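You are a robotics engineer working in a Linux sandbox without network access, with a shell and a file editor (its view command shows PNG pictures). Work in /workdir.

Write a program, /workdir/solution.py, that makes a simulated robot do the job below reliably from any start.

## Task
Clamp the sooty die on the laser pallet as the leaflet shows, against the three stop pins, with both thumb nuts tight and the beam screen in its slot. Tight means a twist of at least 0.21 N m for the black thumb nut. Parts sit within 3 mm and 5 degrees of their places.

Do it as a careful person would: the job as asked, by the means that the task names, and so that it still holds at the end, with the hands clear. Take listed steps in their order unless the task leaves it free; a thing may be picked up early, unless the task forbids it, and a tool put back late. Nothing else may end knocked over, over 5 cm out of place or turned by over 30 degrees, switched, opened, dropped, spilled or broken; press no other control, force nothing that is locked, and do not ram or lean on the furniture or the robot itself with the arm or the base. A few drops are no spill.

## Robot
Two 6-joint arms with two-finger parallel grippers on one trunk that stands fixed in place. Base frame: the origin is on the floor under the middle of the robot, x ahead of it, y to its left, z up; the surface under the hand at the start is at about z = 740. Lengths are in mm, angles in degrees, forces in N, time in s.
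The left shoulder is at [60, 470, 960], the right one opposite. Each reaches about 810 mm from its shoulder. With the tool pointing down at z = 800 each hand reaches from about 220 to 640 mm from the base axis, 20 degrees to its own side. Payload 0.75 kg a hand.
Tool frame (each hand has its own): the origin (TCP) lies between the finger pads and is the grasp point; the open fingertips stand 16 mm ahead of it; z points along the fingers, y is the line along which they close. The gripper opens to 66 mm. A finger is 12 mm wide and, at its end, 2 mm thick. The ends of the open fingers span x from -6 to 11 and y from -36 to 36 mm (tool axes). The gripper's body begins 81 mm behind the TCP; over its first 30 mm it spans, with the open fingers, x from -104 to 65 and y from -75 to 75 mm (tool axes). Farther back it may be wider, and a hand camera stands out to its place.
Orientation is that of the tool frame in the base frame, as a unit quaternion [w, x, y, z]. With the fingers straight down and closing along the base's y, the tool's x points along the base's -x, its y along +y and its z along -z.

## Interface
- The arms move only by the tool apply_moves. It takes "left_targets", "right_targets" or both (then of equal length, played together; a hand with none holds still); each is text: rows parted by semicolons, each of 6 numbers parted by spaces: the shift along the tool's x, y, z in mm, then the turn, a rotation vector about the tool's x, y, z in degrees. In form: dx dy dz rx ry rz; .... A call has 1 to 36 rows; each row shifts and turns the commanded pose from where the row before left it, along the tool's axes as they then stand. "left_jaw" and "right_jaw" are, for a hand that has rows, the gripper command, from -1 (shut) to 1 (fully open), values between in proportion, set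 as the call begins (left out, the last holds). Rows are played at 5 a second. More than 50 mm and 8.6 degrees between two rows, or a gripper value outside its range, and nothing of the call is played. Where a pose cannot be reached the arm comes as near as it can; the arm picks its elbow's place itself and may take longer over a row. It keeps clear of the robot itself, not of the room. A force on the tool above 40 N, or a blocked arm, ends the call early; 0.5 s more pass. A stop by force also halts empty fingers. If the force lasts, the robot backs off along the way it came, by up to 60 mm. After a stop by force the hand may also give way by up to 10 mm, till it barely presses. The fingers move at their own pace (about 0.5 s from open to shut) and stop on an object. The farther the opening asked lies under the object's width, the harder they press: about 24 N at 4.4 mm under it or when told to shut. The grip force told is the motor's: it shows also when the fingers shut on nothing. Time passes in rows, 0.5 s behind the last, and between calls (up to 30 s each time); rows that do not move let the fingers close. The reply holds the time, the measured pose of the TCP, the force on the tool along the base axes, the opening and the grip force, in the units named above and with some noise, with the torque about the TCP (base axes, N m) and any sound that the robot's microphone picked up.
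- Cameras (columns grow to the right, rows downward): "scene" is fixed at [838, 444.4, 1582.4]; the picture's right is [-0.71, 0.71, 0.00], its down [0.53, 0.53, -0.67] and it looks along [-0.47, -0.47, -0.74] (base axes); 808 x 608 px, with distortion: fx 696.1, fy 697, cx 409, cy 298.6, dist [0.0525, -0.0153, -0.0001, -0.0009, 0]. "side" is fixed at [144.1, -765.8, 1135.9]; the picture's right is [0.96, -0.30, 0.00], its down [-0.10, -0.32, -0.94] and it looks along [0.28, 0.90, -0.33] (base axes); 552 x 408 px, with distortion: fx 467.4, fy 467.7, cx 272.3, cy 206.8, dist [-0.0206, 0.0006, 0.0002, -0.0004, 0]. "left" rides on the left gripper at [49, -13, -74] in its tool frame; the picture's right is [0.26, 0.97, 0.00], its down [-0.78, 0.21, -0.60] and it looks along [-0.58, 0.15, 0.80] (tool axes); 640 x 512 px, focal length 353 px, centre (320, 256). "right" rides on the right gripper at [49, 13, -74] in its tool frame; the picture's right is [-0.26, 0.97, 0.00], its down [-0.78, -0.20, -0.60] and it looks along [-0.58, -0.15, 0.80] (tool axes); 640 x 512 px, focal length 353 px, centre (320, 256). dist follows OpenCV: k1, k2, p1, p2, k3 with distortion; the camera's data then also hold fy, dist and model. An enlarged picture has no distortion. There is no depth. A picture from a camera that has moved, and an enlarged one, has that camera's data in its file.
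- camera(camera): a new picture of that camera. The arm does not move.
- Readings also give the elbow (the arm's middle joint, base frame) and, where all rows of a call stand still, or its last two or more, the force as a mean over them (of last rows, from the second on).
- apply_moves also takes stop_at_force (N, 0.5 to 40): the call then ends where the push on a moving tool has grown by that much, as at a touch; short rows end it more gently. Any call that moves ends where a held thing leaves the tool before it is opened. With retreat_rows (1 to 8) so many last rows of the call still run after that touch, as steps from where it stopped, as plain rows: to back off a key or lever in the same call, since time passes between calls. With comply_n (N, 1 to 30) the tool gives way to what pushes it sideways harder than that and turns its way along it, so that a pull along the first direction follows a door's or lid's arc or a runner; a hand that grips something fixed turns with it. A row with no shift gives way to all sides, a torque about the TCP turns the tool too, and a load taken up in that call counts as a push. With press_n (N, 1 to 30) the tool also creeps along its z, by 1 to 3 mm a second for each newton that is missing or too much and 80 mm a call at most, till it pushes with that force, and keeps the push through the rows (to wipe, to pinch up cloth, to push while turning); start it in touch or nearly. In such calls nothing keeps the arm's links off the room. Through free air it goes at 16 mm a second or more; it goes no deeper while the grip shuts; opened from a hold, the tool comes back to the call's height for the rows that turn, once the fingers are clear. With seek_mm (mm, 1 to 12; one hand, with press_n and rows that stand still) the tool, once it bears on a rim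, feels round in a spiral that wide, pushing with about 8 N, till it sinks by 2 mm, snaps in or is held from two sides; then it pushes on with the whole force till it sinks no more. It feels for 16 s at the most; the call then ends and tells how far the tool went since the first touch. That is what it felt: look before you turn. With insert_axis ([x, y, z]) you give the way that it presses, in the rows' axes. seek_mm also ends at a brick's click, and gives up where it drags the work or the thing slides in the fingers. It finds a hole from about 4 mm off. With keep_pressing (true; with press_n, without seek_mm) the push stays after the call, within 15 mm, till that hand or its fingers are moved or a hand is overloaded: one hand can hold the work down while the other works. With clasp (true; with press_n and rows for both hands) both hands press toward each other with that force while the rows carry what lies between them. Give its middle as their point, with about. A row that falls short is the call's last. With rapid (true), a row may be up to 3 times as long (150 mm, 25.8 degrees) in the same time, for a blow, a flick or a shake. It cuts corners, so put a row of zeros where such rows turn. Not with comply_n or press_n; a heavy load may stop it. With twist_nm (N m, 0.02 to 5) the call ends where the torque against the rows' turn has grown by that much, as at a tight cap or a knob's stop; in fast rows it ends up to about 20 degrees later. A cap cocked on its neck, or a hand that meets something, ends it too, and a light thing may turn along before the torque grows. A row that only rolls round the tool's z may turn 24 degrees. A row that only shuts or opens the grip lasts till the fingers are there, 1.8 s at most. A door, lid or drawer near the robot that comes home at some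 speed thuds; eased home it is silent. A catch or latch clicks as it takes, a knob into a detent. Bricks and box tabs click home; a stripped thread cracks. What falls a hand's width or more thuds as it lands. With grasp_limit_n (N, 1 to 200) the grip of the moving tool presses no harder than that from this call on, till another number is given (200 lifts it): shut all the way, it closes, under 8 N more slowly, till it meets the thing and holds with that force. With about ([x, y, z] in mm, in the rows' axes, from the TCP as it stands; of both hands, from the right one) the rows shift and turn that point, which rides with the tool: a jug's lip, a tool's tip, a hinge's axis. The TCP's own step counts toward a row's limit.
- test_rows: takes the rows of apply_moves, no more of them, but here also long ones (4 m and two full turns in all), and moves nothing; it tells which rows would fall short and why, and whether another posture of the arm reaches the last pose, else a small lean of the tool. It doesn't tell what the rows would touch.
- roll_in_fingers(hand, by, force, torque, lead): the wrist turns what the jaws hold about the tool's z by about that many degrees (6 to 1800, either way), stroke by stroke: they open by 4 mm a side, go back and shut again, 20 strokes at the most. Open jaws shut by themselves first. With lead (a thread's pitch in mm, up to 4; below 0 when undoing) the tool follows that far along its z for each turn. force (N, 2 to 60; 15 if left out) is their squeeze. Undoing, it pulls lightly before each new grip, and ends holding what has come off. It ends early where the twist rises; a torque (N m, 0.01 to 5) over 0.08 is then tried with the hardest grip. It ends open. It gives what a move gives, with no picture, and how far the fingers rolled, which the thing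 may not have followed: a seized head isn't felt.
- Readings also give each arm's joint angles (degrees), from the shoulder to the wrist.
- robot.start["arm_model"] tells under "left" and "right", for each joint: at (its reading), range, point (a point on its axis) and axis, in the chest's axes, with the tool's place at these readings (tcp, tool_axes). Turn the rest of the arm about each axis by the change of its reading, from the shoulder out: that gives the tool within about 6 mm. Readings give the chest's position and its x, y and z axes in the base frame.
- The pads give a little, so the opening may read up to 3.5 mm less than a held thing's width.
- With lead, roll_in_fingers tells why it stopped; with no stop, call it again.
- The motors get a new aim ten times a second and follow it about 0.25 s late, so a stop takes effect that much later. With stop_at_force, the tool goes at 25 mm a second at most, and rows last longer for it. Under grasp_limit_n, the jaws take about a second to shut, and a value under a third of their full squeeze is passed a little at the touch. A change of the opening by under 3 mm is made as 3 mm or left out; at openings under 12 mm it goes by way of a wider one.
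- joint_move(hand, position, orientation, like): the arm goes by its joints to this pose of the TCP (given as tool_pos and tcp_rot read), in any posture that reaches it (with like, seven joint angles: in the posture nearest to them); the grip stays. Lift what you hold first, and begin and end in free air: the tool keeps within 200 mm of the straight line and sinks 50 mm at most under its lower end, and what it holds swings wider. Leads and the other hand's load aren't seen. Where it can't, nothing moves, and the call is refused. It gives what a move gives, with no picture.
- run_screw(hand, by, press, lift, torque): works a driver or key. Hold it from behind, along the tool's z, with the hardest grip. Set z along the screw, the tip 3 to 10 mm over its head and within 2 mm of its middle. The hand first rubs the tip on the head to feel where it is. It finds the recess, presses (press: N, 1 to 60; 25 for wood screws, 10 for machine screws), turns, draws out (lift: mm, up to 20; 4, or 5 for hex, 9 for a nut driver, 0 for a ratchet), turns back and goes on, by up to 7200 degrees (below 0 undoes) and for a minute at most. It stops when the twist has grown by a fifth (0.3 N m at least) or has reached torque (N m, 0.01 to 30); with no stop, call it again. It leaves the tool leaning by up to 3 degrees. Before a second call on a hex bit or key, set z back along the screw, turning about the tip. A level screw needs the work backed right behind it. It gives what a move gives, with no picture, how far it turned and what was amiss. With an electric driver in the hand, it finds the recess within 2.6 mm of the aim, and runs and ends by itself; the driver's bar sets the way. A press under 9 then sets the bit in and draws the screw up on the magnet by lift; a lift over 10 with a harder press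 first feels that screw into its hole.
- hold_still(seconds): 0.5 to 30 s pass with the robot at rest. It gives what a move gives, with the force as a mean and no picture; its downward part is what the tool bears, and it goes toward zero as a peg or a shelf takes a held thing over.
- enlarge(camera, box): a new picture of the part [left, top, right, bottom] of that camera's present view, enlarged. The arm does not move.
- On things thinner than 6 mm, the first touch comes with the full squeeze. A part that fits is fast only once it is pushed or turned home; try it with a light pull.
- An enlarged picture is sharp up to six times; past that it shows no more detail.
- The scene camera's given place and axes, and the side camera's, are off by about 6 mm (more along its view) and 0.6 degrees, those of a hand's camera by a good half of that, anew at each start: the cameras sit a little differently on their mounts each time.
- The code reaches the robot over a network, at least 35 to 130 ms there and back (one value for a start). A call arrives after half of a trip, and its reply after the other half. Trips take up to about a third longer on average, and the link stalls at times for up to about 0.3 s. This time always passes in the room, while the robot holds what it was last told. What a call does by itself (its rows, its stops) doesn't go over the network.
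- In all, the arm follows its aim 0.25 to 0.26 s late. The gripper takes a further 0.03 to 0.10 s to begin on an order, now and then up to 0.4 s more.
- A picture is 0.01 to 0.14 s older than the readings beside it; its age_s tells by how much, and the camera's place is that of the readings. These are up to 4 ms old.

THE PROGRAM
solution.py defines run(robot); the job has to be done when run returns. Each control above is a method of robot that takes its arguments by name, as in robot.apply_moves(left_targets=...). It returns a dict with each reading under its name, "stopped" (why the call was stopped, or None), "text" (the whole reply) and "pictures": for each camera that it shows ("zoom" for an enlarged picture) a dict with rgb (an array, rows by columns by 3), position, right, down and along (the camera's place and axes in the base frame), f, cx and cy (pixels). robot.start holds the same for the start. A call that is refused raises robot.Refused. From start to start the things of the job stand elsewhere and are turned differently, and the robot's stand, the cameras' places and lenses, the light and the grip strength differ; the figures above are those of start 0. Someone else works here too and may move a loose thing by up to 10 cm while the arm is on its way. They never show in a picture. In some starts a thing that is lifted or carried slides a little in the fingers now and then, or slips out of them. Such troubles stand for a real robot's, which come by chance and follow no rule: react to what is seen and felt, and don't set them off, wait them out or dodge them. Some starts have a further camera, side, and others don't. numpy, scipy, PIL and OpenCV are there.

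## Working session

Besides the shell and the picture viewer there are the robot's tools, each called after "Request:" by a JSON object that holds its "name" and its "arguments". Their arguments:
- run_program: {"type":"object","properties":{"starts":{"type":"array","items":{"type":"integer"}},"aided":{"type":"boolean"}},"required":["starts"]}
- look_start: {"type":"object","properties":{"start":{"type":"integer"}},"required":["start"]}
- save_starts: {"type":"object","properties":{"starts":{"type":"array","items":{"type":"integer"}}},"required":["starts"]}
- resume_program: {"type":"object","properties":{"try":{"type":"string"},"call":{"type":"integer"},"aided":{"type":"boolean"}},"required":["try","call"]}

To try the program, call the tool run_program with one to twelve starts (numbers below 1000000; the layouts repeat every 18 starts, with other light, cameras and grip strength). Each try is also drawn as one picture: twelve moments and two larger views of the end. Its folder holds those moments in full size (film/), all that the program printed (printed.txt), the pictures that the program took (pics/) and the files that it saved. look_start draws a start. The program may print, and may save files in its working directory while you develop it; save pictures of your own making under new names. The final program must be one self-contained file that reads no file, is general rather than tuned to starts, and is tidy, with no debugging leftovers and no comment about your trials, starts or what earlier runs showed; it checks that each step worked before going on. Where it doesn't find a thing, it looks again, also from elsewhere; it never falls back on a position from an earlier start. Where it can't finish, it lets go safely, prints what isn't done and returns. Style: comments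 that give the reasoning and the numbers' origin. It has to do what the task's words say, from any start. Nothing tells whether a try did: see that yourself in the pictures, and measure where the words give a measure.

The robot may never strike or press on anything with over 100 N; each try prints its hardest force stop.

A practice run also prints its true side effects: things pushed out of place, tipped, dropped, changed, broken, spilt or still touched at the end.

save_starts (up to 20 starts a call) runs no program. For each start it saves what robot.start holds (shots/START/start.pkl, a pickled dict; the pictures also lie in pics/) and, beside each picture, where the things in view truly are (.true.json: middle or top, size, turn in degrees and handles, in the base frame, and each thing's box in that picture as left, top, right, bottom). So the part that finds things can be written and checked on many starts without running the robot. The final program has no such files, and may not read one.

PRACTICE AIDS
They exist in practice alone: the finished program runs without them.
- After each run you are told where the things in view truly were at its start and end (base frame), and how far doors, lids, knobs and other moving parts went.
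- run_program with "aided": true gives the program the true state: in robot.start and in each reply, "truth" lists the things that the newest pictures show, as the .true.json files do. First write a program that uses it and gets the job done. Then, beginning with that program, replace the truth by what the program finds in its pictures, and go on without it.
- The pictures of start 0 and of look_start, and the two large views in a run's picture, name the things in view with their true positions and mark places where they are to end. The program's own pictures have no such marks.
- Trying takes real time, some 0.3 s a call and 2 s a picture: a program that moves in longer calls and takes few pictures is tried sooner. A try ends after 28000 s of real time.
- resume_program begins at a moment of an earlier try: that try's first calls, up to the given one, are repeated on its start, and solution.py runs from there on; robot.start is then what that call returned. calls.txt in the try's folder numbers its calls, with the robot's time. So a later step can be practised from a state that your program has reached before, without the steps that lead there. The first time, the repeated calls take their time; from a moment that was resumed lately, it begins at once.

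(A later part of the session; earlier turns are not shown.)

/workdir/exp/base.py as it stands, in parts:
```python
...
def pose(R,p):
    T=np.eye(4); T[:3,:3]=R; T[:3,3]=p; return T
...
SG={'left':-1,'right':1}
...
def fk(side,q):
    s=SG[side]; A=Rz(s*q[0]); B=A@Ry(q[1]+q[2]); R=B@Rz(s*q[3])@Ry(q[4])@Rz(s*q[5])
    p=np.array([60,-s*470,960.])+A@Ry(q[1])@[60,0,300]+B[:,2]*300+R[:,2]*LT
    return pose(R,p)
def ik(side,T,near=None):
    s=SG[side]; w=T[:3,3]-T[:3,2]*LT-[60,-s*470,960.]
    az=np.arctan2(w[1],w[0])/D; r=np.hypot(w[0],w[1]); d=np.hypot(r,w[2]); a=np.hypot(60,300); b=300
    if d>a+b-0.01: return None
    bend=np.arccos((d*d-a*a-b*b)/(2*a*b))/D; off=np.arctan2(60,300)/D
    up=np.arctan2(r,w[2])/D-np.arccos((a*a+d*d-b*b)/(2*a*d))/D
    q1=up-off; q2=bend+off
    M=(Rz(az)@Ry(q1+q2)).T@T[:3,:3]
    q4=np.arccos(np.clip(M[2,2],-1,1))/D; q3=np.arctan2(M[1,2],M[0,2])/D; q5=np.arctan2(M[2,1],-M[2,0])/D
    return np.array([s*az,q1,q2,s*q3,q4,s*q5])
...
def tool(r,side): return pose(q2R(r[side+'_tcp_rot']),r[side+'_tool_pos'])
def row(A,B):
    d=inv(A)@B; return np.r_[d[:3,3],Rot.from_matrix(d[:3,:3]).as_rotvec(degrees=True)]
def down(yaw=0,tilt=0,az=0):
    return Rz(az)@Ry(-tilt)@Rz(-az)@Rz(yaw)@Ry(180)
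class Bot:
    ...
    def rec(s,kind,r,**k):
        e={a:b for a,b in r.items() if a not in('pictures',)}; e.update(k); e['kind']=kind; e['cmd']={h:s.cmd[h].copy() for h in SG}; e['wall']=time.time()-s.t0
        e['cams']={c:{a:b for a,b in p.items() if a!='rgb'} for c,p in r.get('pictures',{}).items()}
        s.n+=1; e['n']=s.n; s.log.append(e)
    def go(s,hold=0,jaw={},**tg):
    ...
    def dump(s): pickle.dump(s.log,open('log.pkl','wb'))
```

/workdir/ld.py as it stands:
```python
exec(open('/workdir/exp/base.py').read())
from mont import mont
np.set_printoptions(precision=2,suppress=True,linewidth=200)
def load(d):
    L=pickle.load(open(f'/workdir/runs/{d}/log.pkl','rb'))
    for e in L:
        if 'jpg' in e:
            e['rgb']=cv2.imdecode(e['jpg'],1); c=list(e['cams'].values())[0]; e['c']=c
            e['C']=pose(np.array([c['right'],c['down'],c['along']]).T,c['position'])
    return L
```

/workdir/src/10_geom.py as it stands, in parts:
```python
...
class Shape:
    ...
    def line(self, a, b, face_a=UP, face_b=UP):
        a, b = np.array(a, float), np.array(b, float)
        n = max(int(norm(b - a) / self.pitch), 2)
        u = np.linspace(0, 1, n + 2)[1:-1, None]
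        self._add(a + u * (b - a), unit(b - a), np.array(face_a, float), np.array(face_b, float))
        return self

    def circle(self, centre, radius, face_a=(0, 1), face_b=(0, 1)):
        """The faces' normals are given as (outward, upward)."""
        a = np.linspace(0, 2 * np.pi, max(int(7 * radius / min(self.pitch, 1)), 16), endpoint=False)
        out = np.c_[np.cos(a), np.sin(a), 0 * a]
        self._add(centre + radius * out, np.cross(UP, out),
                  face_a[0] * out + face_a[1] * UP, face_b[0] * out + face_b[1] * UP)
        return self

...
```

```bash
cd /workdir; sed -i 's/\[60,0,300\]/[59.55,0,300]/; s/np.hypot(60,300)/np.hypot(59.55,300)/; s/np.arctan2(60,300)/np.arctan2(59.55,300)/' exp/base.py; cat > exp/e3.py <<'E'
def run(robot):
    b=Bot(robot)
    G={'left':pose(down(-50,10,-50),[480,90,900]),'right':pose(down(20,0,0),[400,-250,900])}
    b.go(**G,hold=0); b.log[-1]['tag']='go'
    def call(tag,rows,**k):
        # rows: list of (left pose, right pose)
        txt={h:[] for h in SG}
        for r_ in rows:
            for h in SG:
                txt[h].append(' '.join('%.4f'%v for v in row(b.cmd[h],r_[h]))); b.cmd[h]=r_[h]
        r=robot.apply_moves(**{h+'_targets':';'.join(txt[h]) for h in SG},**k); b.rec('move',r,tag=tag)
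    def at(d): return {h:pose(G[h][:3,:3],G[h][:3,3]+d) for h in SG}
    for i in range(5): b.rec('move',robot.hold_still(seconds=0.5),tag='hold')
    for i in range(3): b.rec('move',robot.hold_still(seconds=3),tag='hold3')
    for i in range(6): call('zero',[at(np.zeros(3))])
    for ax in (2,0,1):
        for d in list(-np.arange(1,17)*0.5)+list(-8+np.arange(1,17)*0.5): call('ax%d'%ax,[at(np.eye(3)[ax]*d)])
    q={h:ik(h,G[h]) for h in SG}
    for j in range(6):
        for d in list(np.arange(1,9)*0.12)+list(0.96-np.arange(1,9)*0.12):
            call('j%d'%j,[{h:fk(h,q[h]+np.eye(6)[j]*d*(3 if j==1 else 1)) for h in SG}])
    band=np.array([.15,1.0,.35,.12,.25,.25])
    rng=np.random.default_rng(0)
    for k in range(8):
        call('away',[at(rng.normal(size=3)*10)]*2)
        call('back',[at(np.zeros(3))]*2)
        call('dither',[{h:fk(h,q[h]+band*a*(-1)**i) for h in SG} for i,a in enumerate([2,2,1.8,1.8,1.6,1.6,1.4,1.4,1.2,1.2,1,1,0])] if k%2 else
             [{h:fk(h,q[h]+band*a*(-1)**(i//2)) for h in SG} for i,a in enumerate([1.6,1.6,1.5,1.5,1.4,1.4,1.3,1.3,1.2,1.2,1.1,1.1,1,1,.9,.9,0])])
        call('zero2',[at(np.zeros(3))])
    b.dump()
E
cat exp/base.py exp/e3.py > solution.py
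```

```text
(no output)
```

Request:
{"name": "run_program", "arguments": {"starts": [0,5], "aided": true}}

```text
start 0: the program crashed; ended at 183 s after 214 calls; force stops 0; side effects: none; picture: runs/006_start0/film.png
truly, at the start (base frame, mm): stop pin middle [491.0, 292.0, 771.0], turned -36.0 degrees; stop pin middle [424.0, 274.0, 771.0], turned -54.0 degrees; stop pin middle [462.0, 203.0, 771.0], turned -90.0 degrees; sooty die middle [399.0, -154.0, 761.0], turned 73.0 degrees; rest bar middle [454.0, 337.0, 762.0], turned -117.0 degrees; heel post middle [427.0, 237.0, 779.0], turned -55.0 degrees; strap clamp middle [310.0, -65.0, 766.0], turned -90.0 degrees; rest bar middle [355.0, 389.0, 750.0], turned 165.0 degrees; heel post middle [390.0, 359.0, 767.0], turned 8.0 degrees; strap clamp middle [310.0, -198.0, 766.0], turned -90.0 degrees; beam screen middle [472.0, -198.0, 787.0], turned -90.0 degrees; black thumb nut middle [274.0, 183.0, 759.0], turned -128.0 degrees; black thumb nut middle [325.0, 90.0, 759.0], turned -14.0 degrees; laser pallet middle [424.0, 30.0, 794.0], turned -90.0 degrees; cream kit board middle [382.0, 30.0, 754.0], turned -90.0 degrees
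truly, at the end (base frame, mm): stop pin middle [491.0, 292.0, 771.0], turned -36.0 degrees; stop pin middle [424.0, 274.0, 771.0], turned -54.0 degrees; stop pin middle [462.0, 203.0, 771.0], turned -90.0 degrees; sooty die middle [399.0, -154.0, 761.0], turned 73.0 degrees; rest bar middle [454.0, 337.0, 762.0], turned -117.0 degrees; heel post middle [427.0, 237.0, 779.0], turned -55.0 degrees; strap clamp middle [310.0, -65.0, 766.0], turned -90.0 degrees; rest bar middle [355.0, 389.0, 750.0], turned 165.0 degrees; heel post middle [390.0, 359.0, 767.0], turned 8.0 degrees; strap clamp middle [310.0, -198.0, 766.0], turned -90.0 degrees; beam screen middle [472.0, -198.0, 787.0], turned -90.0 degrees; black thumb nut middle [274.0, 183.0, 759.0], turned -128.0 degrees; black thumb nut middle [325.0, 90.0, 759.0], turned -14.0 degrees; laser pallet middle [424.0, 30.0, 794.0], turned -90.0 degrees; cream kit board middle [382.0, 30.0, 754.0], turned -90.0 degrees; pallet leaflet middle [700.0, -54.0, 873.0], turned -75.0 degrees
Traceback (most recent call last):
  File "solution.py", line 88, in run
    call('dither',[{h:fk(h,q[h]+band*a*(-1)**i) for h in SG} for i,a in enumerate([2,2,1.8,1.8,1.6,1.6,1.4,1.4,1.2,1.2,1,1,0])] if k%2 else
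    ~~~~^^^^^^^^^^^^^^^^^^^^^^^^^^^^^^^^^^^^^^^^^^^^^^^^^^^^^^^^^^^^^^^^^^^^^^^^^^^^^^^^^^^^^^^^^^^^^^^^^^^^^^^^^^^^^^^^^^^^^^^^^^^^^^^^^^^
  File "solution.py", line 72, in call
    r=robot.apply_moves(**{h+'_targets':';'.join(txt[h]) for h in SG},**k); b.rec('move',r,tag=tag)
Refused: row 2 steps farther than a row can; nothing moved

start 5: the program crashed; ended at 183 s after 214 calls; force stops 0; side effects: none; picture: runs/006_start5/film.png
truly, at the start (base frame, mm): stop pin middle [412.0, 391.0, 771.0], turned 115.0 degrees; stop pin middle [431.0, 329.0, 771.0], turned 105.0 degrees; stop pin middle [479.0, 248.0, 771.0], turned 59.0 degrees; sooty die middle [394.0, -148.0, 761.0], turned -90.0 degrees; rest bar middle [521.0, 335.0, 750.0], turned 145.0 degrees; heel post middle [440.0, 377.0, 779.0], turned -172.0 degrees; strap clamp middle [310.0, -15.0, 766.0], turned -90.0 degrees; rest bar middle [469.0, 427.0, 750.0], turned -26.0 degrees; heel post middle [378.0, 431.0, 767.0], turned -103.0 degrees; strap clamp middle [310.0, -148.0, 766.0], turned -90.0 degrees; beam screen middle [472.0, -148.0, 787.0], turned -90.0 degrees; black thumb nut middle [277.0, 194.0, 759.0], turned 42.0 degrees; black thumb nut middle [329.0, 116.0, 759.0], turned 25.0 degrees; laser pallet middle [424.0, 80.0, 794.0], turned -90.0 degrees; cream kit board middle [382.0, 80.0, 754.0], turned -90.0 degrees; pallet leaflet middle [672.0, -31.0, 873.0], turned -81.0 degrees
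truly, at the end (base frame, mm): stop pin middle [412.0, 391.0, 771.0], turned 115.0 degrees; stop pin middle [431.0, 329.0, 771.0], turned 105.0 degrees; stop pin middle [479.0, 248.0, 771.0], turned 59.0 degrees; sooty die middle [394.0, -148.0, 761.0], turned -90.0 degrees; rest bar middle [521.0, 335.0, 750.0], turned 145.0 degrees; heel post middle [440.0, 377.0, 779.0], turned -172.0 degrees; strap clamp middle [310.0, -15.0, 766.0], turned -90.0 degrees; rest bar middle [469.0, 427.0, 750.0], turned -26.0 degrees; heel post middle [378.0, 431.0, 767.0], turned -103.0 degrees; strap clamp middle [310.0, -148.0, 766.0], turned -90.0 degrees; beam screen middle [472.0, -148.0, 787.0], turned -90.0 degrees; black thumb nut middle [277.0, 194.0, 759.0], turned 42.0 degrees; black thumb nut middle [329.0, 116.0, 759.0], turned 25.0 degrees; laser pallet middle [424.0, 80.0, 794.0], turned -90.0 degrees; cream kit board middle [382.0, 80.0, 754.0], turned -90.0 degrees; pallet leaflet middle [672.0, -31.0, 873.0], turned -81.0 degrees
Traceback (most recent call last):
  File "solution.py", line 88, in run
    call('dither',[{h:fk(h,q[h]+band*a*(-1)**i) for h in SG} for i,a in enumerate([2,2,1.8,1.8,1.6,1.6,1.4,1.4,1.2,1.2,1,1,0])] if k%2 else
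    ~~~~^^^^^^^^^^^^^^^^^^^^^^^^^^^^^^^^^^^^^^^^^^^^^^^^^^^^^^^^^^^^^^^^^^^^^^^^^^^^^^^^^^^^^^^^^^^^^^^^^^^^^^^^^^^^^^^^^^^^^^^^^^^^^^^^^^^
  File "solution.py", line 72, in call
    r=robot.apply_moves(**{h+'_targets':';'.join(txt[h]) for h in SG},**k); b.rec('move',r,tag=tag)
Refused: row 2 steps farther than a row can; nothing moved
```

```bash
cd /workdir; python - <<'E'
s=open('exp/e3.py').read()
s=s.replace("def run(robot):\n    b=Bot(robot)","def run(robot):\n    b=Bot(robot)\n    try: main(robot,b)\n    finally: b.dump()\ndef main(robot,b):")
s=s.replace("band=np.array([.15,1.0,.35,.12,.25,.25])","band=np.array([.15,.7,.3,.12,.25,.25])").replace("[2,2,1.8,1.8,1.6,1.6,1.4,1.4,1.2,1.2,1,1,0])] if k%2 else","[2,2,1.8,1.8,1.6,1.6,1.4,1.4,1.2,1.2,1,1,0])] if k%2 else").replace("for i,a in enumerate([1.6,1.6,1.5,1.5,1.4,1.4,1.3,1.3,1.2,1.2,1.1,1.1,1,1,.9,.9,0])])","for i,a in enumerate([1.6,1.6,1.5,1.5,1.4,1.4,1.3,1.3,1.2,1.2,1.1,1.1,1,1,.9,.9,0])],rapid=True)")
open('exp/e3.py','w').write(s)
E
cat exp/base.py exp/e3.py > solution.py
```

```text
(no output)
```

Request:
{"name": "run_program", "arguments": {"starts": [5], "aided": true}}

```text
start 5: the program ran to its end; ended at 226 s after 239 calls; force stops 0; side effects: none; picture: runs/007_start5/film.png
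truly, at the start (base frame, mm): stop pin middle [412.0, 391.0, 771.0], turned 115.0 degrees; stop pin middle [431.0, 329.0, 771.0], turned 105.0 degrees; stop pin middle [479.0, 248.0, 771.0], turned 59.0 degrees; sooty die middle [394.0, -148.0, 761.0], turned -90.0 degrees; rest bar middle [521.0, 335.0, 750.0], turned 145.0 degrees; heel post middle [440.0, 377.0, 779.0], turned -172.0 degrees; strap clamp middle [310.0, -15.0, 766.0], turned -90.0 degrees; rest bar middle [469.0, 427.0, 750.0], turned -26.0 degrees; heel post middle [378.0, 431.0, 767.0], turned -103.0 degrees; strap clamp middle [310.0, -148.0, 766.0], turned -90.0 degrees; beam screen middle [472.0, -148.0, 787.0], turned -90.0 degrees; black thumb nut middle [277.0, 194.0, 759.0], turned 42.0 degrees; black thumb nut middle [329.0, 116.0, 759.0], turned 25.0 degrees; laser pallet middle [424.0, 80.0, 794.0], turned -90.0 degrees; cream kit board middle [382.0, 80.0, 754.0], turned -90.0 degrees; pallet leaflet middle [672.0, -31.0, 873.0], turned -81.0 degrees
truly, at the end (base frame, mm): stop pin middle [412.0, 391.0, 771.0], turned 115.0 degrees; stop pin middle [431.0, 329.0, 771.0], turned 105.0 degrees; stop pin middle [479.0, 248.0, 771.0], turned 59.0 degrees; sooty die middle [394.0, -148.0, 761.0], turned -90.0 degrees; rest bar middle [521.0, 335.0, 750.0], turned 145.0 degrees; heel post middle [440.0, 377.0, 779.0], turned -172.0 degrees; strap clamp middle [310.0, -15.0, 766.0], turned -90.0 degrees; rest bar middle [469.0, 427.0, 750.0], turned -26.0 degrees; heel post middle [378.0, 431.0, 767.0], turned -103.0 degrees; strap clamp middle [310.0, -148.0, 766.0], turned -90.0 degrees; beam screen middle [472.0, -148.0, 787.0], turned -90.0 degrees; black thumb nut middle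 [277.0, 194.0, 759.0], turned 42.0 degrees; black thumb nut middle [329.0, 116.0, 759.0], turned 25.0 degrees; laser pallet middle [424.0, 80.0, 794.0], turned -90.0 degrees; cream kit board middle [382.0, 80.0, 754.0], turned -90.0 degrees; pallet leaflet middle [672.0, -31.0, 873.0], turned -81.0 degrees
```

```bash
cd /workdir; python -c "import matplotlib; print(matplotlib.__version__)"; cat > plot.py <<'E'
import numpy as np,cv2
COL=[(0,0,220),(0,160,0),(220,0,0),(0,150,200),(200,0,200),(200,160,0)]
def plot(Y,title='',w=900,h=260,lim=None,marks=None,X=None):
    Y=np.atleast_2d(np.array(Y,float).T).T; im=np.full((h,w,3),255,np.uint8)
    lo,hi=lim or (np.nanmin(Y),np.nanmax(Y)); hi+=1e-9; n=len(Y); X=np.arange(n) if X is None else np.array(X,float); X=(X-X.min())/max(np.ptp(X),1e-9)*(w-60)+50
    st=10**np.floor(np.log10((hi-lo)/2.5)); st*=2 if (hi-lo)/st>12 else 1
    for g in np.arange(np.ceil(lo/st),hi/st+1e-6)*st:
        y=int(h-8-(g-lo)/(hi-lo)*(h-24)); cv2.line(im,(45,y),(w,y),(215,215,215) if abs(g)>1e-9 else (90,90,90)); cv2.putText(im,'%g'%round(g,3),(2,y+4),0,.38,(0,0,0))
    if marks:
        for i,m in enumerate(marks):
            if i==0 or m!=marks[i-1]: cv2.line(im,(int(X[i]),14),(int(X[i]),h),(200,200,200)); cv2.putText(im,str(m)[:6],(int(X[i]),24+10*(i%3)),0,.33,(0,0,0))
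    for k in range(Y.shape[1]):
        p=np.c_[X,np.clip(h-8-(Y[:,k]-lo)/(hi-lo)*(h-24),0,h)].astype(np.int32); cv2.polylines(im,[p],False,COL[k%6],1,cv2.LINE_AA)
        for u in p: cv2.circle(im,tuple(u.tolist()),2,COL[k%6],-1)
    cv2.putText(im,title,(60,12),0,.45,(0,0,0)); return im
E
cat > t8.py <<'E'
exec(open('dv.py').read())
from plot import plot
L=load('007_start5'); ims=[]
for h in SG:
    M=[e['tag'] for e in L]
    q=np.array([ik(h,tool(e,h)) for e in L]); c=np.array([ik(h,e['cmd'][h]) for e in L])
    p=np.array([e[h+'_tool_pos'] for e in L])-L[0]['cmd'][h][:3,3]
    ims+=[plot(p,h+' pos',w=1900,h=300,marks=M,lim=(-20,10)),plot(q-c[0],h+' q-q0',w=1900,h=300,marks=M,lim=(-2,3))]
    for e in L[:15]: print(h,e['tag'],'%.1f'%e['t'],np.array(e[h+'_tool_pos']),ik(h,e['cmd'][h])-ik(h,tool(e,h)),e.get(h+'_mean force'))
cv2.imwrite('pics/m.png',np.vstack(ims))
E
python t8.py
```

```text
left go 2.1 [478.4  94.1 903.2] [ 0.06  0.82 -0.8   0.44 -0.35 -0.84] None
left hold 3.2 [478.7  92.8 902.7] [-0.03  0.62 -0.55  0.46 -0.3  -0.57] [-5.53, 4.89, 0.15]
left hold 4.2 [478.8  92.7 902.7] [-0.03  0.58 -0.49  0.46 -0.32 -0.57] [-4.09, 4.47, 0.0]
left hold 5.3 [478.8  92.5 902.7] [-0.06  0.64 -0.6   0.5  -0.16 -0.61] [-4.18, 3.78, 0.46]
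left hold 6.4 [478.9  92.4 902.7] [-0.06  0.6  -0.54  0.5  -0.19 -0.61] [-4.12, 3.44, 0.38]
left hold 7.4 [479.   92.3 902.7] [-0.06  0.57 -0.48  0.5  -0.21 -0.61] [-3.64, 2.95, 0.38]
left hold3 11.0 [479.2  91.8 902.7] [-0.04  0.48 -0.32  0.38 -0.25 -0.57] [-3.06, 3.03, 0.54]
left hold3 14.6 [479.3  91.5 902.5] [-0.06  0.41 -0.23  0.38 -0.27 -0.59] [-2.51, 2.48, 0.55]
left hold3 18.2 [479.3  91.4 902.2] [-0.07  0.38 -0.23  0.38 -0.23 -0.59] [-2.26, 2.02, 0.54]
left zero 18.9 [479.3  91.3 902.2] [-0.08  0.36 -0.21  0.39 -0.24 -0.6 ] [-1.84, 2.04, 0.59]
left zero 19.7 [479.2  91.6 902. ] [-0.06  0.42 -0.35  0.38 -0.16 -0.58] [-2.18, 1.84, 0.39]
left zero 20.5 [479.2  91.6 902. ] [-0.06  0.42 -0.35  0.38 -0.16 -0.58] [-1.8, 1.63, 0.36]
left zero 21.3 [479.2  91.5 901.9] [-0.07  0.4  -0.33  0.38 -0.16 -0.59] [-2.0, 1.38, 0.39]
left zero 22.1 [479.2  91.5 901.8] [-0.07  0.39 -0.34  0.38 -0.14 -0.59] [-2.04, 1.39, 0.42]
left zero 22.9 [479.2  91.5 901.8] [-0.02  0.42 -0.41  0.25 -0.07 -0.46] [-1.59, 1.54, 0.48]
right go 2.1 [ 398.2 -247.2  894.1] [-0.29 -1.    0.24 -0.4  -0.09 -0.19] None
right hold 3.2 [ 397.7 -248.3  893.8] [-0.2  -0.85 -0.04 -0.4   0.05 -0.1 ] [6.98, 5.16, -0.73]
right hold 4.2 [ 397.6 -248.5  893.8] [-0.19 -0.82 -0.09 -0.4   0.07 -0.08] [6.37, 4.45, -0.99]
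right hold 5.3 [ 397.5 -248.6  893.8] [-0.18 -0.8  -0.12 -0.4   0.08 -0.08] [6.51, 4.09, -0.98]
right hold 6.4 [ 397.4 -248.7  893.9] [-0.18 -0.77 -0.15 -0.4   0.07 -0.07] [5.89, 3.89, -1.23]
right hold 7.4 [ 397.4 -248.8  893.9] [-0.17 -0.76 -0.16 -0.4   0.08 -0.06] [5.58, 3.76, -1.02]
right hold3 11.0 [ 397.4 -249.   894.2] [-0.11 -0.62 -0.3  -0.47  0.23  0.02] [4.69, 3.12, -1.28]
right hold3 14.6 [ 397.4 -249.2  894.6] [-0.11 -0.51 -0.39 -0.42  0.31 -0.11] [3.74, 2.85, -1.19]
right hold3 18.2 [ 397.1 -249.4  895.1] [-0.11 -0.41 -0.44 -0.42  0.26 -0.11] [3.28, 2.37, -1.43]
right zero 18.9 [ 397.1 -249.4  895.2] [-0.11 -0.4  -0.43 -0.42  0.24 -0.11] [3.2, 2.08, -1.34]
right zero 19.7 [ 397.1 -249.5  895.3] [-0.1  -0.38 -0.43 -0.42  0.23 -0.1 ] [2.86, 2.46, -1.46]
right zero 20.5 [ 397.2 -249.5  895.4] [-0.09 -0.39 -0.4  -0.42  0.2  -0.09] [3.05, 2.04, -1.36]
right zero 21.3 [ 397.2 -249.5  895.5] [-0.09 -0.38 -0.39 -0.42  0.18 -0.09] [2.56, 2.0, -1.16]
right zero 22.1 [ 397.2 -249.5  895.6] [-0.09 -0.37 -0.39 -0.42  0.17 -0.09] [2.71, 1.99, -1.32]
right zero 22.9 [ 397.6 -249.5  895.6] [-0.06 -0.43 -0.3  -0.42  0.14 -0.06] [2.49, 1.81, -1.25]Traceback (most recent call last):
  File "<string>", line 1, in <module>
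    import matplotlib; print(matplotlib.__version__)
    ^^^^^^^^^^^^^^^^^
ModuleNotFoundError: No module named 'matplotlib'
```

View /workdir/pics/m.png

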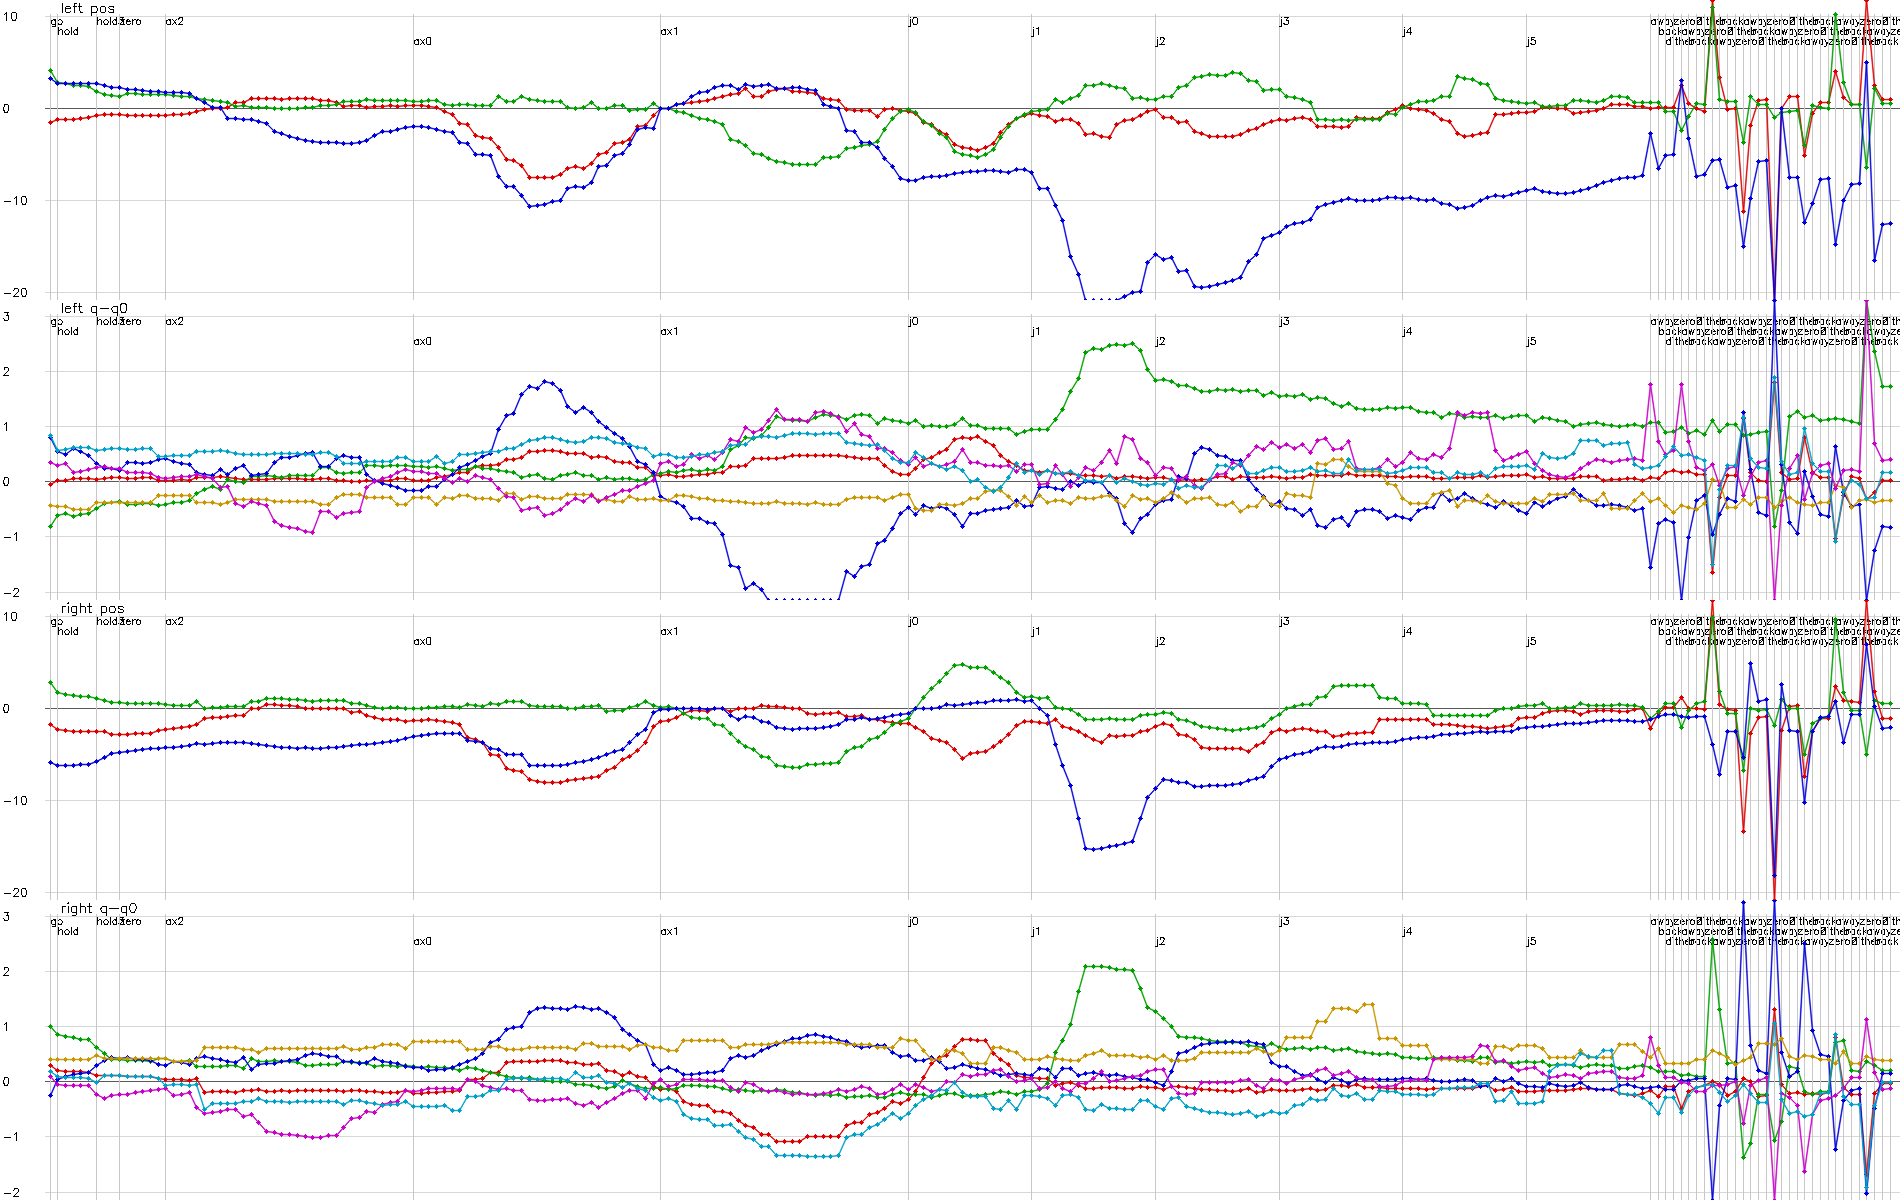

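```bash
cd /workdir; cat > t8.py <<'E'
exec(open('dv.py').read())
from plot import plot
def jac(h,q):
    T=fk(h,q); J=[]
    for i in range(6):
        d=row(T,fk(h,q+np.eye(6)[i]*1e-3))/1e-3; J.append(np.r_[T[:3,:3]@d[:3]/1000/D,T[:3,:3]@d[3:]])
    return np.array(J).T
def scat(x,y,title,w=320,h=300):
    im=np.full((h,w,3),255,np.uint8); lx,hx,ly,hy=x.min(),x.max(),y.min(),y.max()
    f=lambda a,b:(int(10+(a-lx)/(hx-lx)*(w-20)),int(h-10-(b-ly)/(hy-ly)*(h-45)))
    cv2.line(im,f(0,ly),f(0,hy),(180,)*3); cv2.line(im,f(lx,0),f(hx,0),(180,)*3)
    for a,b in zip(x,y): cv2.circle(im,f(a,b),1,(200,0,0),-1)
    cv2.putText(im,title,(4,12),0,.4,(0,0,0)); cv2.putText(im,'x %.2f..%.2f y %.2f..%.2f'%(lx,hx,ly,hy),(4,26),0,.4,(0,0,0)); return im
L=load('007_start5'); ims=[]
for h in SG:
    q=np.array([ik(h,tool(e,h)) for e in L]); c=np.array([ik(h,e['cmd'][h]) for e in L]); t=np.array([e['t'] for e in L])
    tau=np.array([jac(h,qq).T@np.r_[e[h+'_wrist_force'],e[h+'_torque']] for qq,e in zip(q,L)])
    for j in range(6):
        k=np.polyfit((c-q)[:,j],tau[:,j],1); ims.append(scat((c-q)[:,j],tau[:,j],'%s j%d tau vs err %.2f %.2f'%(h,j,*k)))
    v=np.diff(q,axis=0)/np.diff(t)[:,None]
    for j in range(6): ims.append(scat(tau[1:200,j],np.clip(v[:199,j],-.2,.2),'%s j%d v vs tau'%(h,j)))
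cv2.imwrite('pics/m.png',np.vstack([np.hstack(ims[i:i+6]) for i in range(0,24,6)]))
E
python t8.py
```

```text
(no output)
```

View /workdir/pics/m.png

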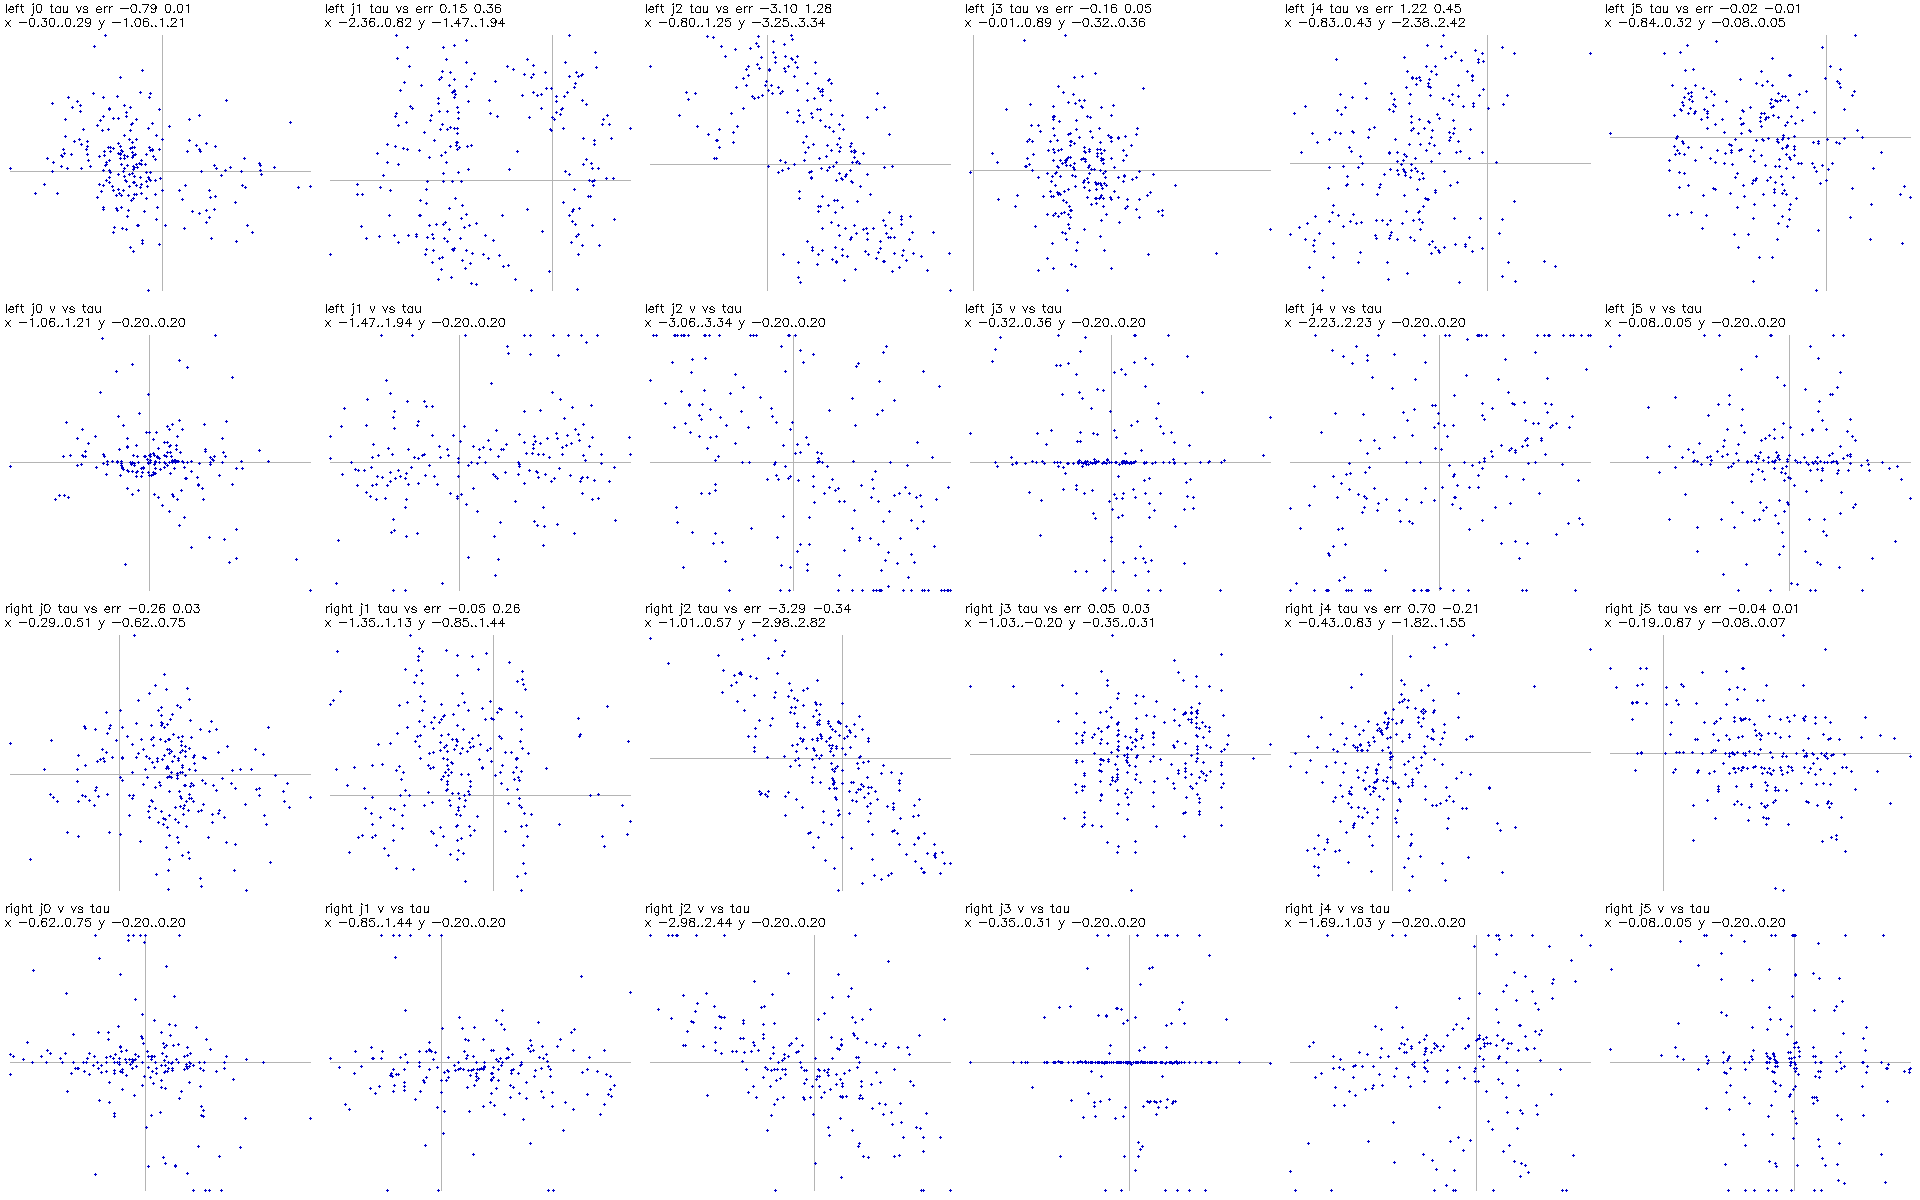

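```bash
cd /workdir; cat > t8.py <<'E'
exec(open('dv.py').read())
L=load('007_start5')
for h in ('right',):
  c0=ik(h,L[0]['cmd'][h])
  for e in L:
    if e['tag'] in('j3','j4','j5','j0'): print(e['tag'],'%.2f'%(ik(h,e['cmd'][h])-c0).sum(),ik(h,tool(e,h))-c0,np.array(e[h+'_tool_pos'])-L[0]['cmd'][h][:3,3],e[h+'_wrist_force'])
print(L[20]['text'])
E
python t8.py
```

```text
j0 0.12 [-0.33 -0.23  0.48  0.74 -0.15 -0.58] [-1.7 -1.1 -0.6] [-4.3, -3.0, -1.1]
j0 0.24 [-0.18 -0.24  0.39  0.74 -0.05 -0.43] [-2.1 -0.1 -0.1] [-4.5, -3.0, -2.4]
j0 0.36 [ 0.08 -0.24  0.38  0.57 -0.11 -0.33] [-2.6  1.1 -0.1] [-1.0, -1.3, -0.6]
j0 0.48 [ 0.33 -0.29  0.43  0.4  -0.17 -0.25] [-3.3  2.1 -0. ] [-1.6, -1.0, -0.2]
j0 0.60 [ 0.44 -0.25  0.36  0.4  -0.14 -0.14] [-3.5  2.9  0.1] [-1.9, -1.6, -2.0]
j0 0.72 [ 0.48 -0.21  0.23  0.57  0.01 -0.17] [-3.8  3.7  0.4] [0.0, 0.7, -0.3]
j0 0.84 [ 0.64 -0.21  0.26  0.57 -0.02 -0.01] [-4.5  4.6  0.3] [-0.8, -0.7, 0.3]
j0 0.96 [ 0.76 -0.26  0.31  0.5   0.13 -0.2 ] [-5.5  4.7  0.4] [-5.1, -3.2, -1.9]
j0 0.84 [ 0.75 -0.25  0.27  0.34  0.1  -0.26] [-4.9  4.4  0.5] [0.0, 0.8, 0.8]
j0 0.72 [ 0.75 -0.25  0.24  0.34  0.12 -0.27] [-4.8  4.4  0.6] [-0.2, -1.0, 1.6]
j0 0.60 [ 0.74 -0.23  0.22  0.34  0.13 -0.28] [-4.7  4.4  0.6] [0.7, -0.3, 0.5]
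j0 0.48 [ 0.51 -0.22  0.16  0.62  0.2  -0.49] [-4.2  3.9  0.8] [-0.2, 0.5, 0.7]
j0 0.36 [ 0.4  -0.19  0.11  0.62  0.21 -0.5 ] [-3.6  3.3  0.8] [-1.3, 0.2, -0.2]
j0 0.24 [ 0.3  -0.2   0.13  0.57  0.1  -0.34] [-2.9  2.8  0.8] [-1.2, -0.1, 0.5]
j0 0.12 [ 0.12 -0.23  0.15  0.52  0.   -0.51] [-1.9  1.7  0.9] [0.4, 1.2, 0.9]
j0 0.00 [ 0.07 -0.19  0.13  0.4   0.03 -0.26] [-1.5  1.1  0.7] [-1.9, -1.6, -0.7]
j3 0.12 [-0.16  0.62  0.27  0.56  0.02 -0.58] [-2.3 -0.7 -5.6] [-1.9, -2.2, -3.0]
j3 0.24 [-0.16  0.59  0.28  0.8  -0.04 -0.56] [-2.5 -0.  -5.4] [-2.6, -1.8, -3.2]
j3 0.36 [-0.15  0.61  0.18  0.8   0.03 -0.44] [-2.3  0.2 -5.1] [-3.5, -1.3, -2.1]
j3 0.48 [-0.14  0.62  0.12  0.8   0.08 -0.42] [-2.2  0.4 -4.9] [-1.6, -0.4, -3.1]
j3 0.60 [-0.13  0.59  0.12  0.8   0.11 -0.3 ] [-2.3  0.4 -4.7] [-1.2, -0.3, -2.2]
j3 0.72 [-0.16  0.61  0.03  1.09  0.2  -0.34] [-2.5  1.1 -4.4] [0.3, 0.7, -1.8]
j3 0.84 [-0.13  0.61 -0.02  1.09  0.24 -0.32] [-2.5  1.3 -4.2] [0.5, 0.3, -1.2]
j3 0.96 [-0.07  0.57  0.07  1.33  0.11 -0.12] [-3.1  2.3 -4.3] [0.7, 0.4, -2.3]
j3 0.84 [-0.07  0.59  0.02  1.33  0.14 -0.25] [-3.   2.4 -4.2] [-0.6, -0.4, -2.5]
j3 0.72 [-0.09  0.6  -0.04  1.32  0.19 -0.26] [-2.8  2.4 -4. ] [3.4, 1.8, -1.7]
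j3 0.60 [-0.05  0.54  0.03  1.28  0.07 -0.21] [-2.8  2.5 -3.9] [2.7, 2.1, -0.1]
j3 0.48 [-0.11  0.53  0.05  1.39  0.02 -0.32] [-2.7  2.5 -3.9] [1.8, 2.0, -0.9]
j3 0.36 [-0.11  0.52  0.04  1.39  0.04 -0.32] [-2.7  2.5 -3.8] [1.6, 2.1, -0.7]
j3 0.24 [-0.11  0.5   0.05  0.77 -0.08 -0.16] [-1.3  1.1 -3.7] [2.7, 1.5, -0.9]
j3 0.12 [-0.13  0.5   0.04  0.77 -0.08 -0.18] [-1.2  1.  -3.7] [3.4, 0.4, 0.1]
j3 0.00 [-0.13  0.49  0.03  0.77 -0.06 -0.17] [-1.2  1.  -3.6] [3.2, 0.6, -0.7]
j4 0.12 [-0.13  0.44  0.06  0.65 -0.   -0.23] [-1.3  0.5 -3.4] [-0.3, -0.2, -1.9]
j4 0.24 [-0.13  0.43  0.05  0.65  0.01 -0.23] [-1.3  0.5 -3.3] [0.9, 1.5, -1.6]
j4 0.36 [-0.13  0.43  0.04  0.65  0.03 -0.23] [-1.3  0.5 -3.2] [0.6, 0.5, -1.8]
j4 0.48 [-0.14  0.42  0.06  0.65  0.03 -0.24] [-1.3  0.4 -3.2] [4.2, 3.7, -1.1]
j4 0.60 [-0.13  0.43  0.02  0.4   0.4  -0.23] [-1.8 -0.8 -3.1] [-1.5, -0.4, -1.9]
j4 0.72 [-0.13  0.41  0.    0.4   0.43 -0.12] [-1.8 -0.8 -2.9] [1.1, -0.6, -2.2]
j4 0.84 [-0.13  0.41  0.    0.4   0.43 -0.12] [-1.8 -0.8 -2.9] [1.5, 0.3, -1.5]
j4 0.96 [-0.13  0.39  0.01  0.4   0.44 -0.11] [-1.9 -0.8 -2.8] [3.5, 2.4, -1.1]
j4 0.84 [-0.12  0.38  0.03  0.4   0.43 -0.11] [-2.  -0.8 -2.8] [1.6, 0.2, -1.6]
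j4 0.72 [-0.12  0.37  0.03  0.4   0.45 -0.1 ] [-2.  -0.8 -2.7] [1.2, -0.1, -1.1]
j4 0.60 [-0.08  0.43 -0.09  0.33  0.65 -0.04] [-2.1 -0.8 -2.6] [-1.8, -1.7, -1.2]
j4 0.48 [-0.07  0.43 -0.06  0.33  0.63 -0.03] [-2.2 -0.8 -2.7] [-1.0, -0.3, -2.3]
j4 0.36 [-0.15  0.34  0.05  0.63  0.37 -0.36] [-2.1 -0.3 -2.6] [1.6, 1.0, 0.1]
j4 0.24 [-0.14  0.37 -0.    0.63  0.39 -0.34] [-2.  -0.1 -2.6] [2.1, 1.4, -0.4]
j4 0.12 [-0.11  0.32  0.05  0.58  0.28 -0.18] [-1.9 -0.  -2.5] [-1.4, -0.2, -0.6]
j4 0.00 [-0.18  0.34 -0.04  0.65  0.2  -0.39] [-1.1  0.2 -2.2] [0.6, 0.0, -0.8]
j5 0.12 [-0.18  0.36 -0.09  0.65  0.23 -0.39] [-1.   0.3 -2.1] [0.7, 0.2, 0.5]
j5 0.24 [-0.18  0.35 -0.09  0.65  0.25 -0.39] [-1.   0.3 -2. ] [0.4, 0.6, -0.4]
j5 0.36 [-0.16  0.36 -0.11  0.6   0.15 -0.35] [-0.6  0.5 -2. ] [2.0, 1.1, 0.3]
j5 0.48 [-0.16  0.3  -0.04  0.44  0.08  0.19] [-0.4 -0.  -1.9] [-0.7, -0.1, -1.4]
j5 0.60 [-0.17  0.3  -0.07  0.44  0.1   0.3 ] [-0.3 -0.  -1.8] [-0.2, -0.7, -1.1]
j5 0.72 [-0.16  0.3  -0.09  0.44  0.12  0.31] [-0.3  0.1 -1.7] [2.0, 0.6, 0.2]
j5 0.84 [-0.15  0.29 -0.07  0.44  0.12  0.32] [-0.4  0.1 -1.7] [2.5, 1.1, -0.3]
j5 0.96 [-0.13  0.26 -0.02  0.55  0.05  0.51] [-0.7  0.5 -1.7] [-1.6, -0.5, -0.9]
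j5 0.84 [-0.13  0.3  -0.11  0.44  0.14  0.45] [-0.4  0.3 -1.6] [-0.5, -1.5, -1.0]
j5 0.72 [-0.13  0.3  -0.14  0.44  0.17  0.44] [-0.3  0.3 -1.5] [-0.4, 0.0, -1.0]
j5 0.60 [-0.13  0.3  -0.15  0.44  0.18  0.56] [-0.3  0.3 -1.4] [2.6, 1.4, 0.4]
j5 0.48 [-0.13  0.3  -0.15  0.44  0.18  0.56] [-0.3  0.3 -1.4] [2.3, 1.9, 1.1]
j5 0.36 [-0.22  0.24 -0.06  0.67  0.07 -0.22] [-0.4  0.4 -1.4] [1.8, 0.6, -0.3]
j5 0.24 [-0.23  0.23 -0.05  0.67  0.06 -0.23] [-0.4  0.3 -1.4] [1.3, 1.1, -0.2]
j5 0.12 [-0.25  0.27 -0.08  0.67  0.06 -0.24] [-0.2  0.3 -1.5] [0.2, 1.1, -0.6]
j5 0.00 [-0.22  0.29 -0.12  0.55  0.12 -0.28] [-0.1  0.1 -1.5] [2.5, 1.3, 0.0]
t: 27.6
left_tool_pos: [479.8, 90.9, 900.6]
left_tcp_rot: [0.079, 0.418, 0.904, -0.034]
left_wrist_force: [-3.7, 4.3, 1.6]
left_torque: [0.16, 0.12, 0.0]
left_gripper_width: 65.9
left_gripper_force: 0.0
left_joint angles: [41.7, 39.5, 0.0, 61.3, 1.2, 69.4, -8.4]
left_elbow: [236.9, 313.0, 1154.1]
right_tool_pos: [398.9, -250.0, 896.0]
right_tcp_rot: [-0.003, -0.174, 0.985, 0.004]
right_wrist_force: [-2.0, -0.4, -0.8]
right_torque: [0.02, -0.15, -0.01]
right_gripper_width: 65.9
right_gripper_force: 0.1
right_joint angles: [32.8, 15.6, 0.0, 101.6, 0.6, 63.1, 12.5]
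right_elbow: [175.9, -395.0, 1233.0]
left joints allow a turn about the tool's z of: [160.0, -180.0]
right joints allow a turn about the tool's z of: [160.0, -180.0]
chest position: [0.0, 0.2, 959.8]
chest axes: [[1.0, 0.0, 0.0], [0.0, 1.0, 0.0], [0.0, 0.0, 1.0]]
```

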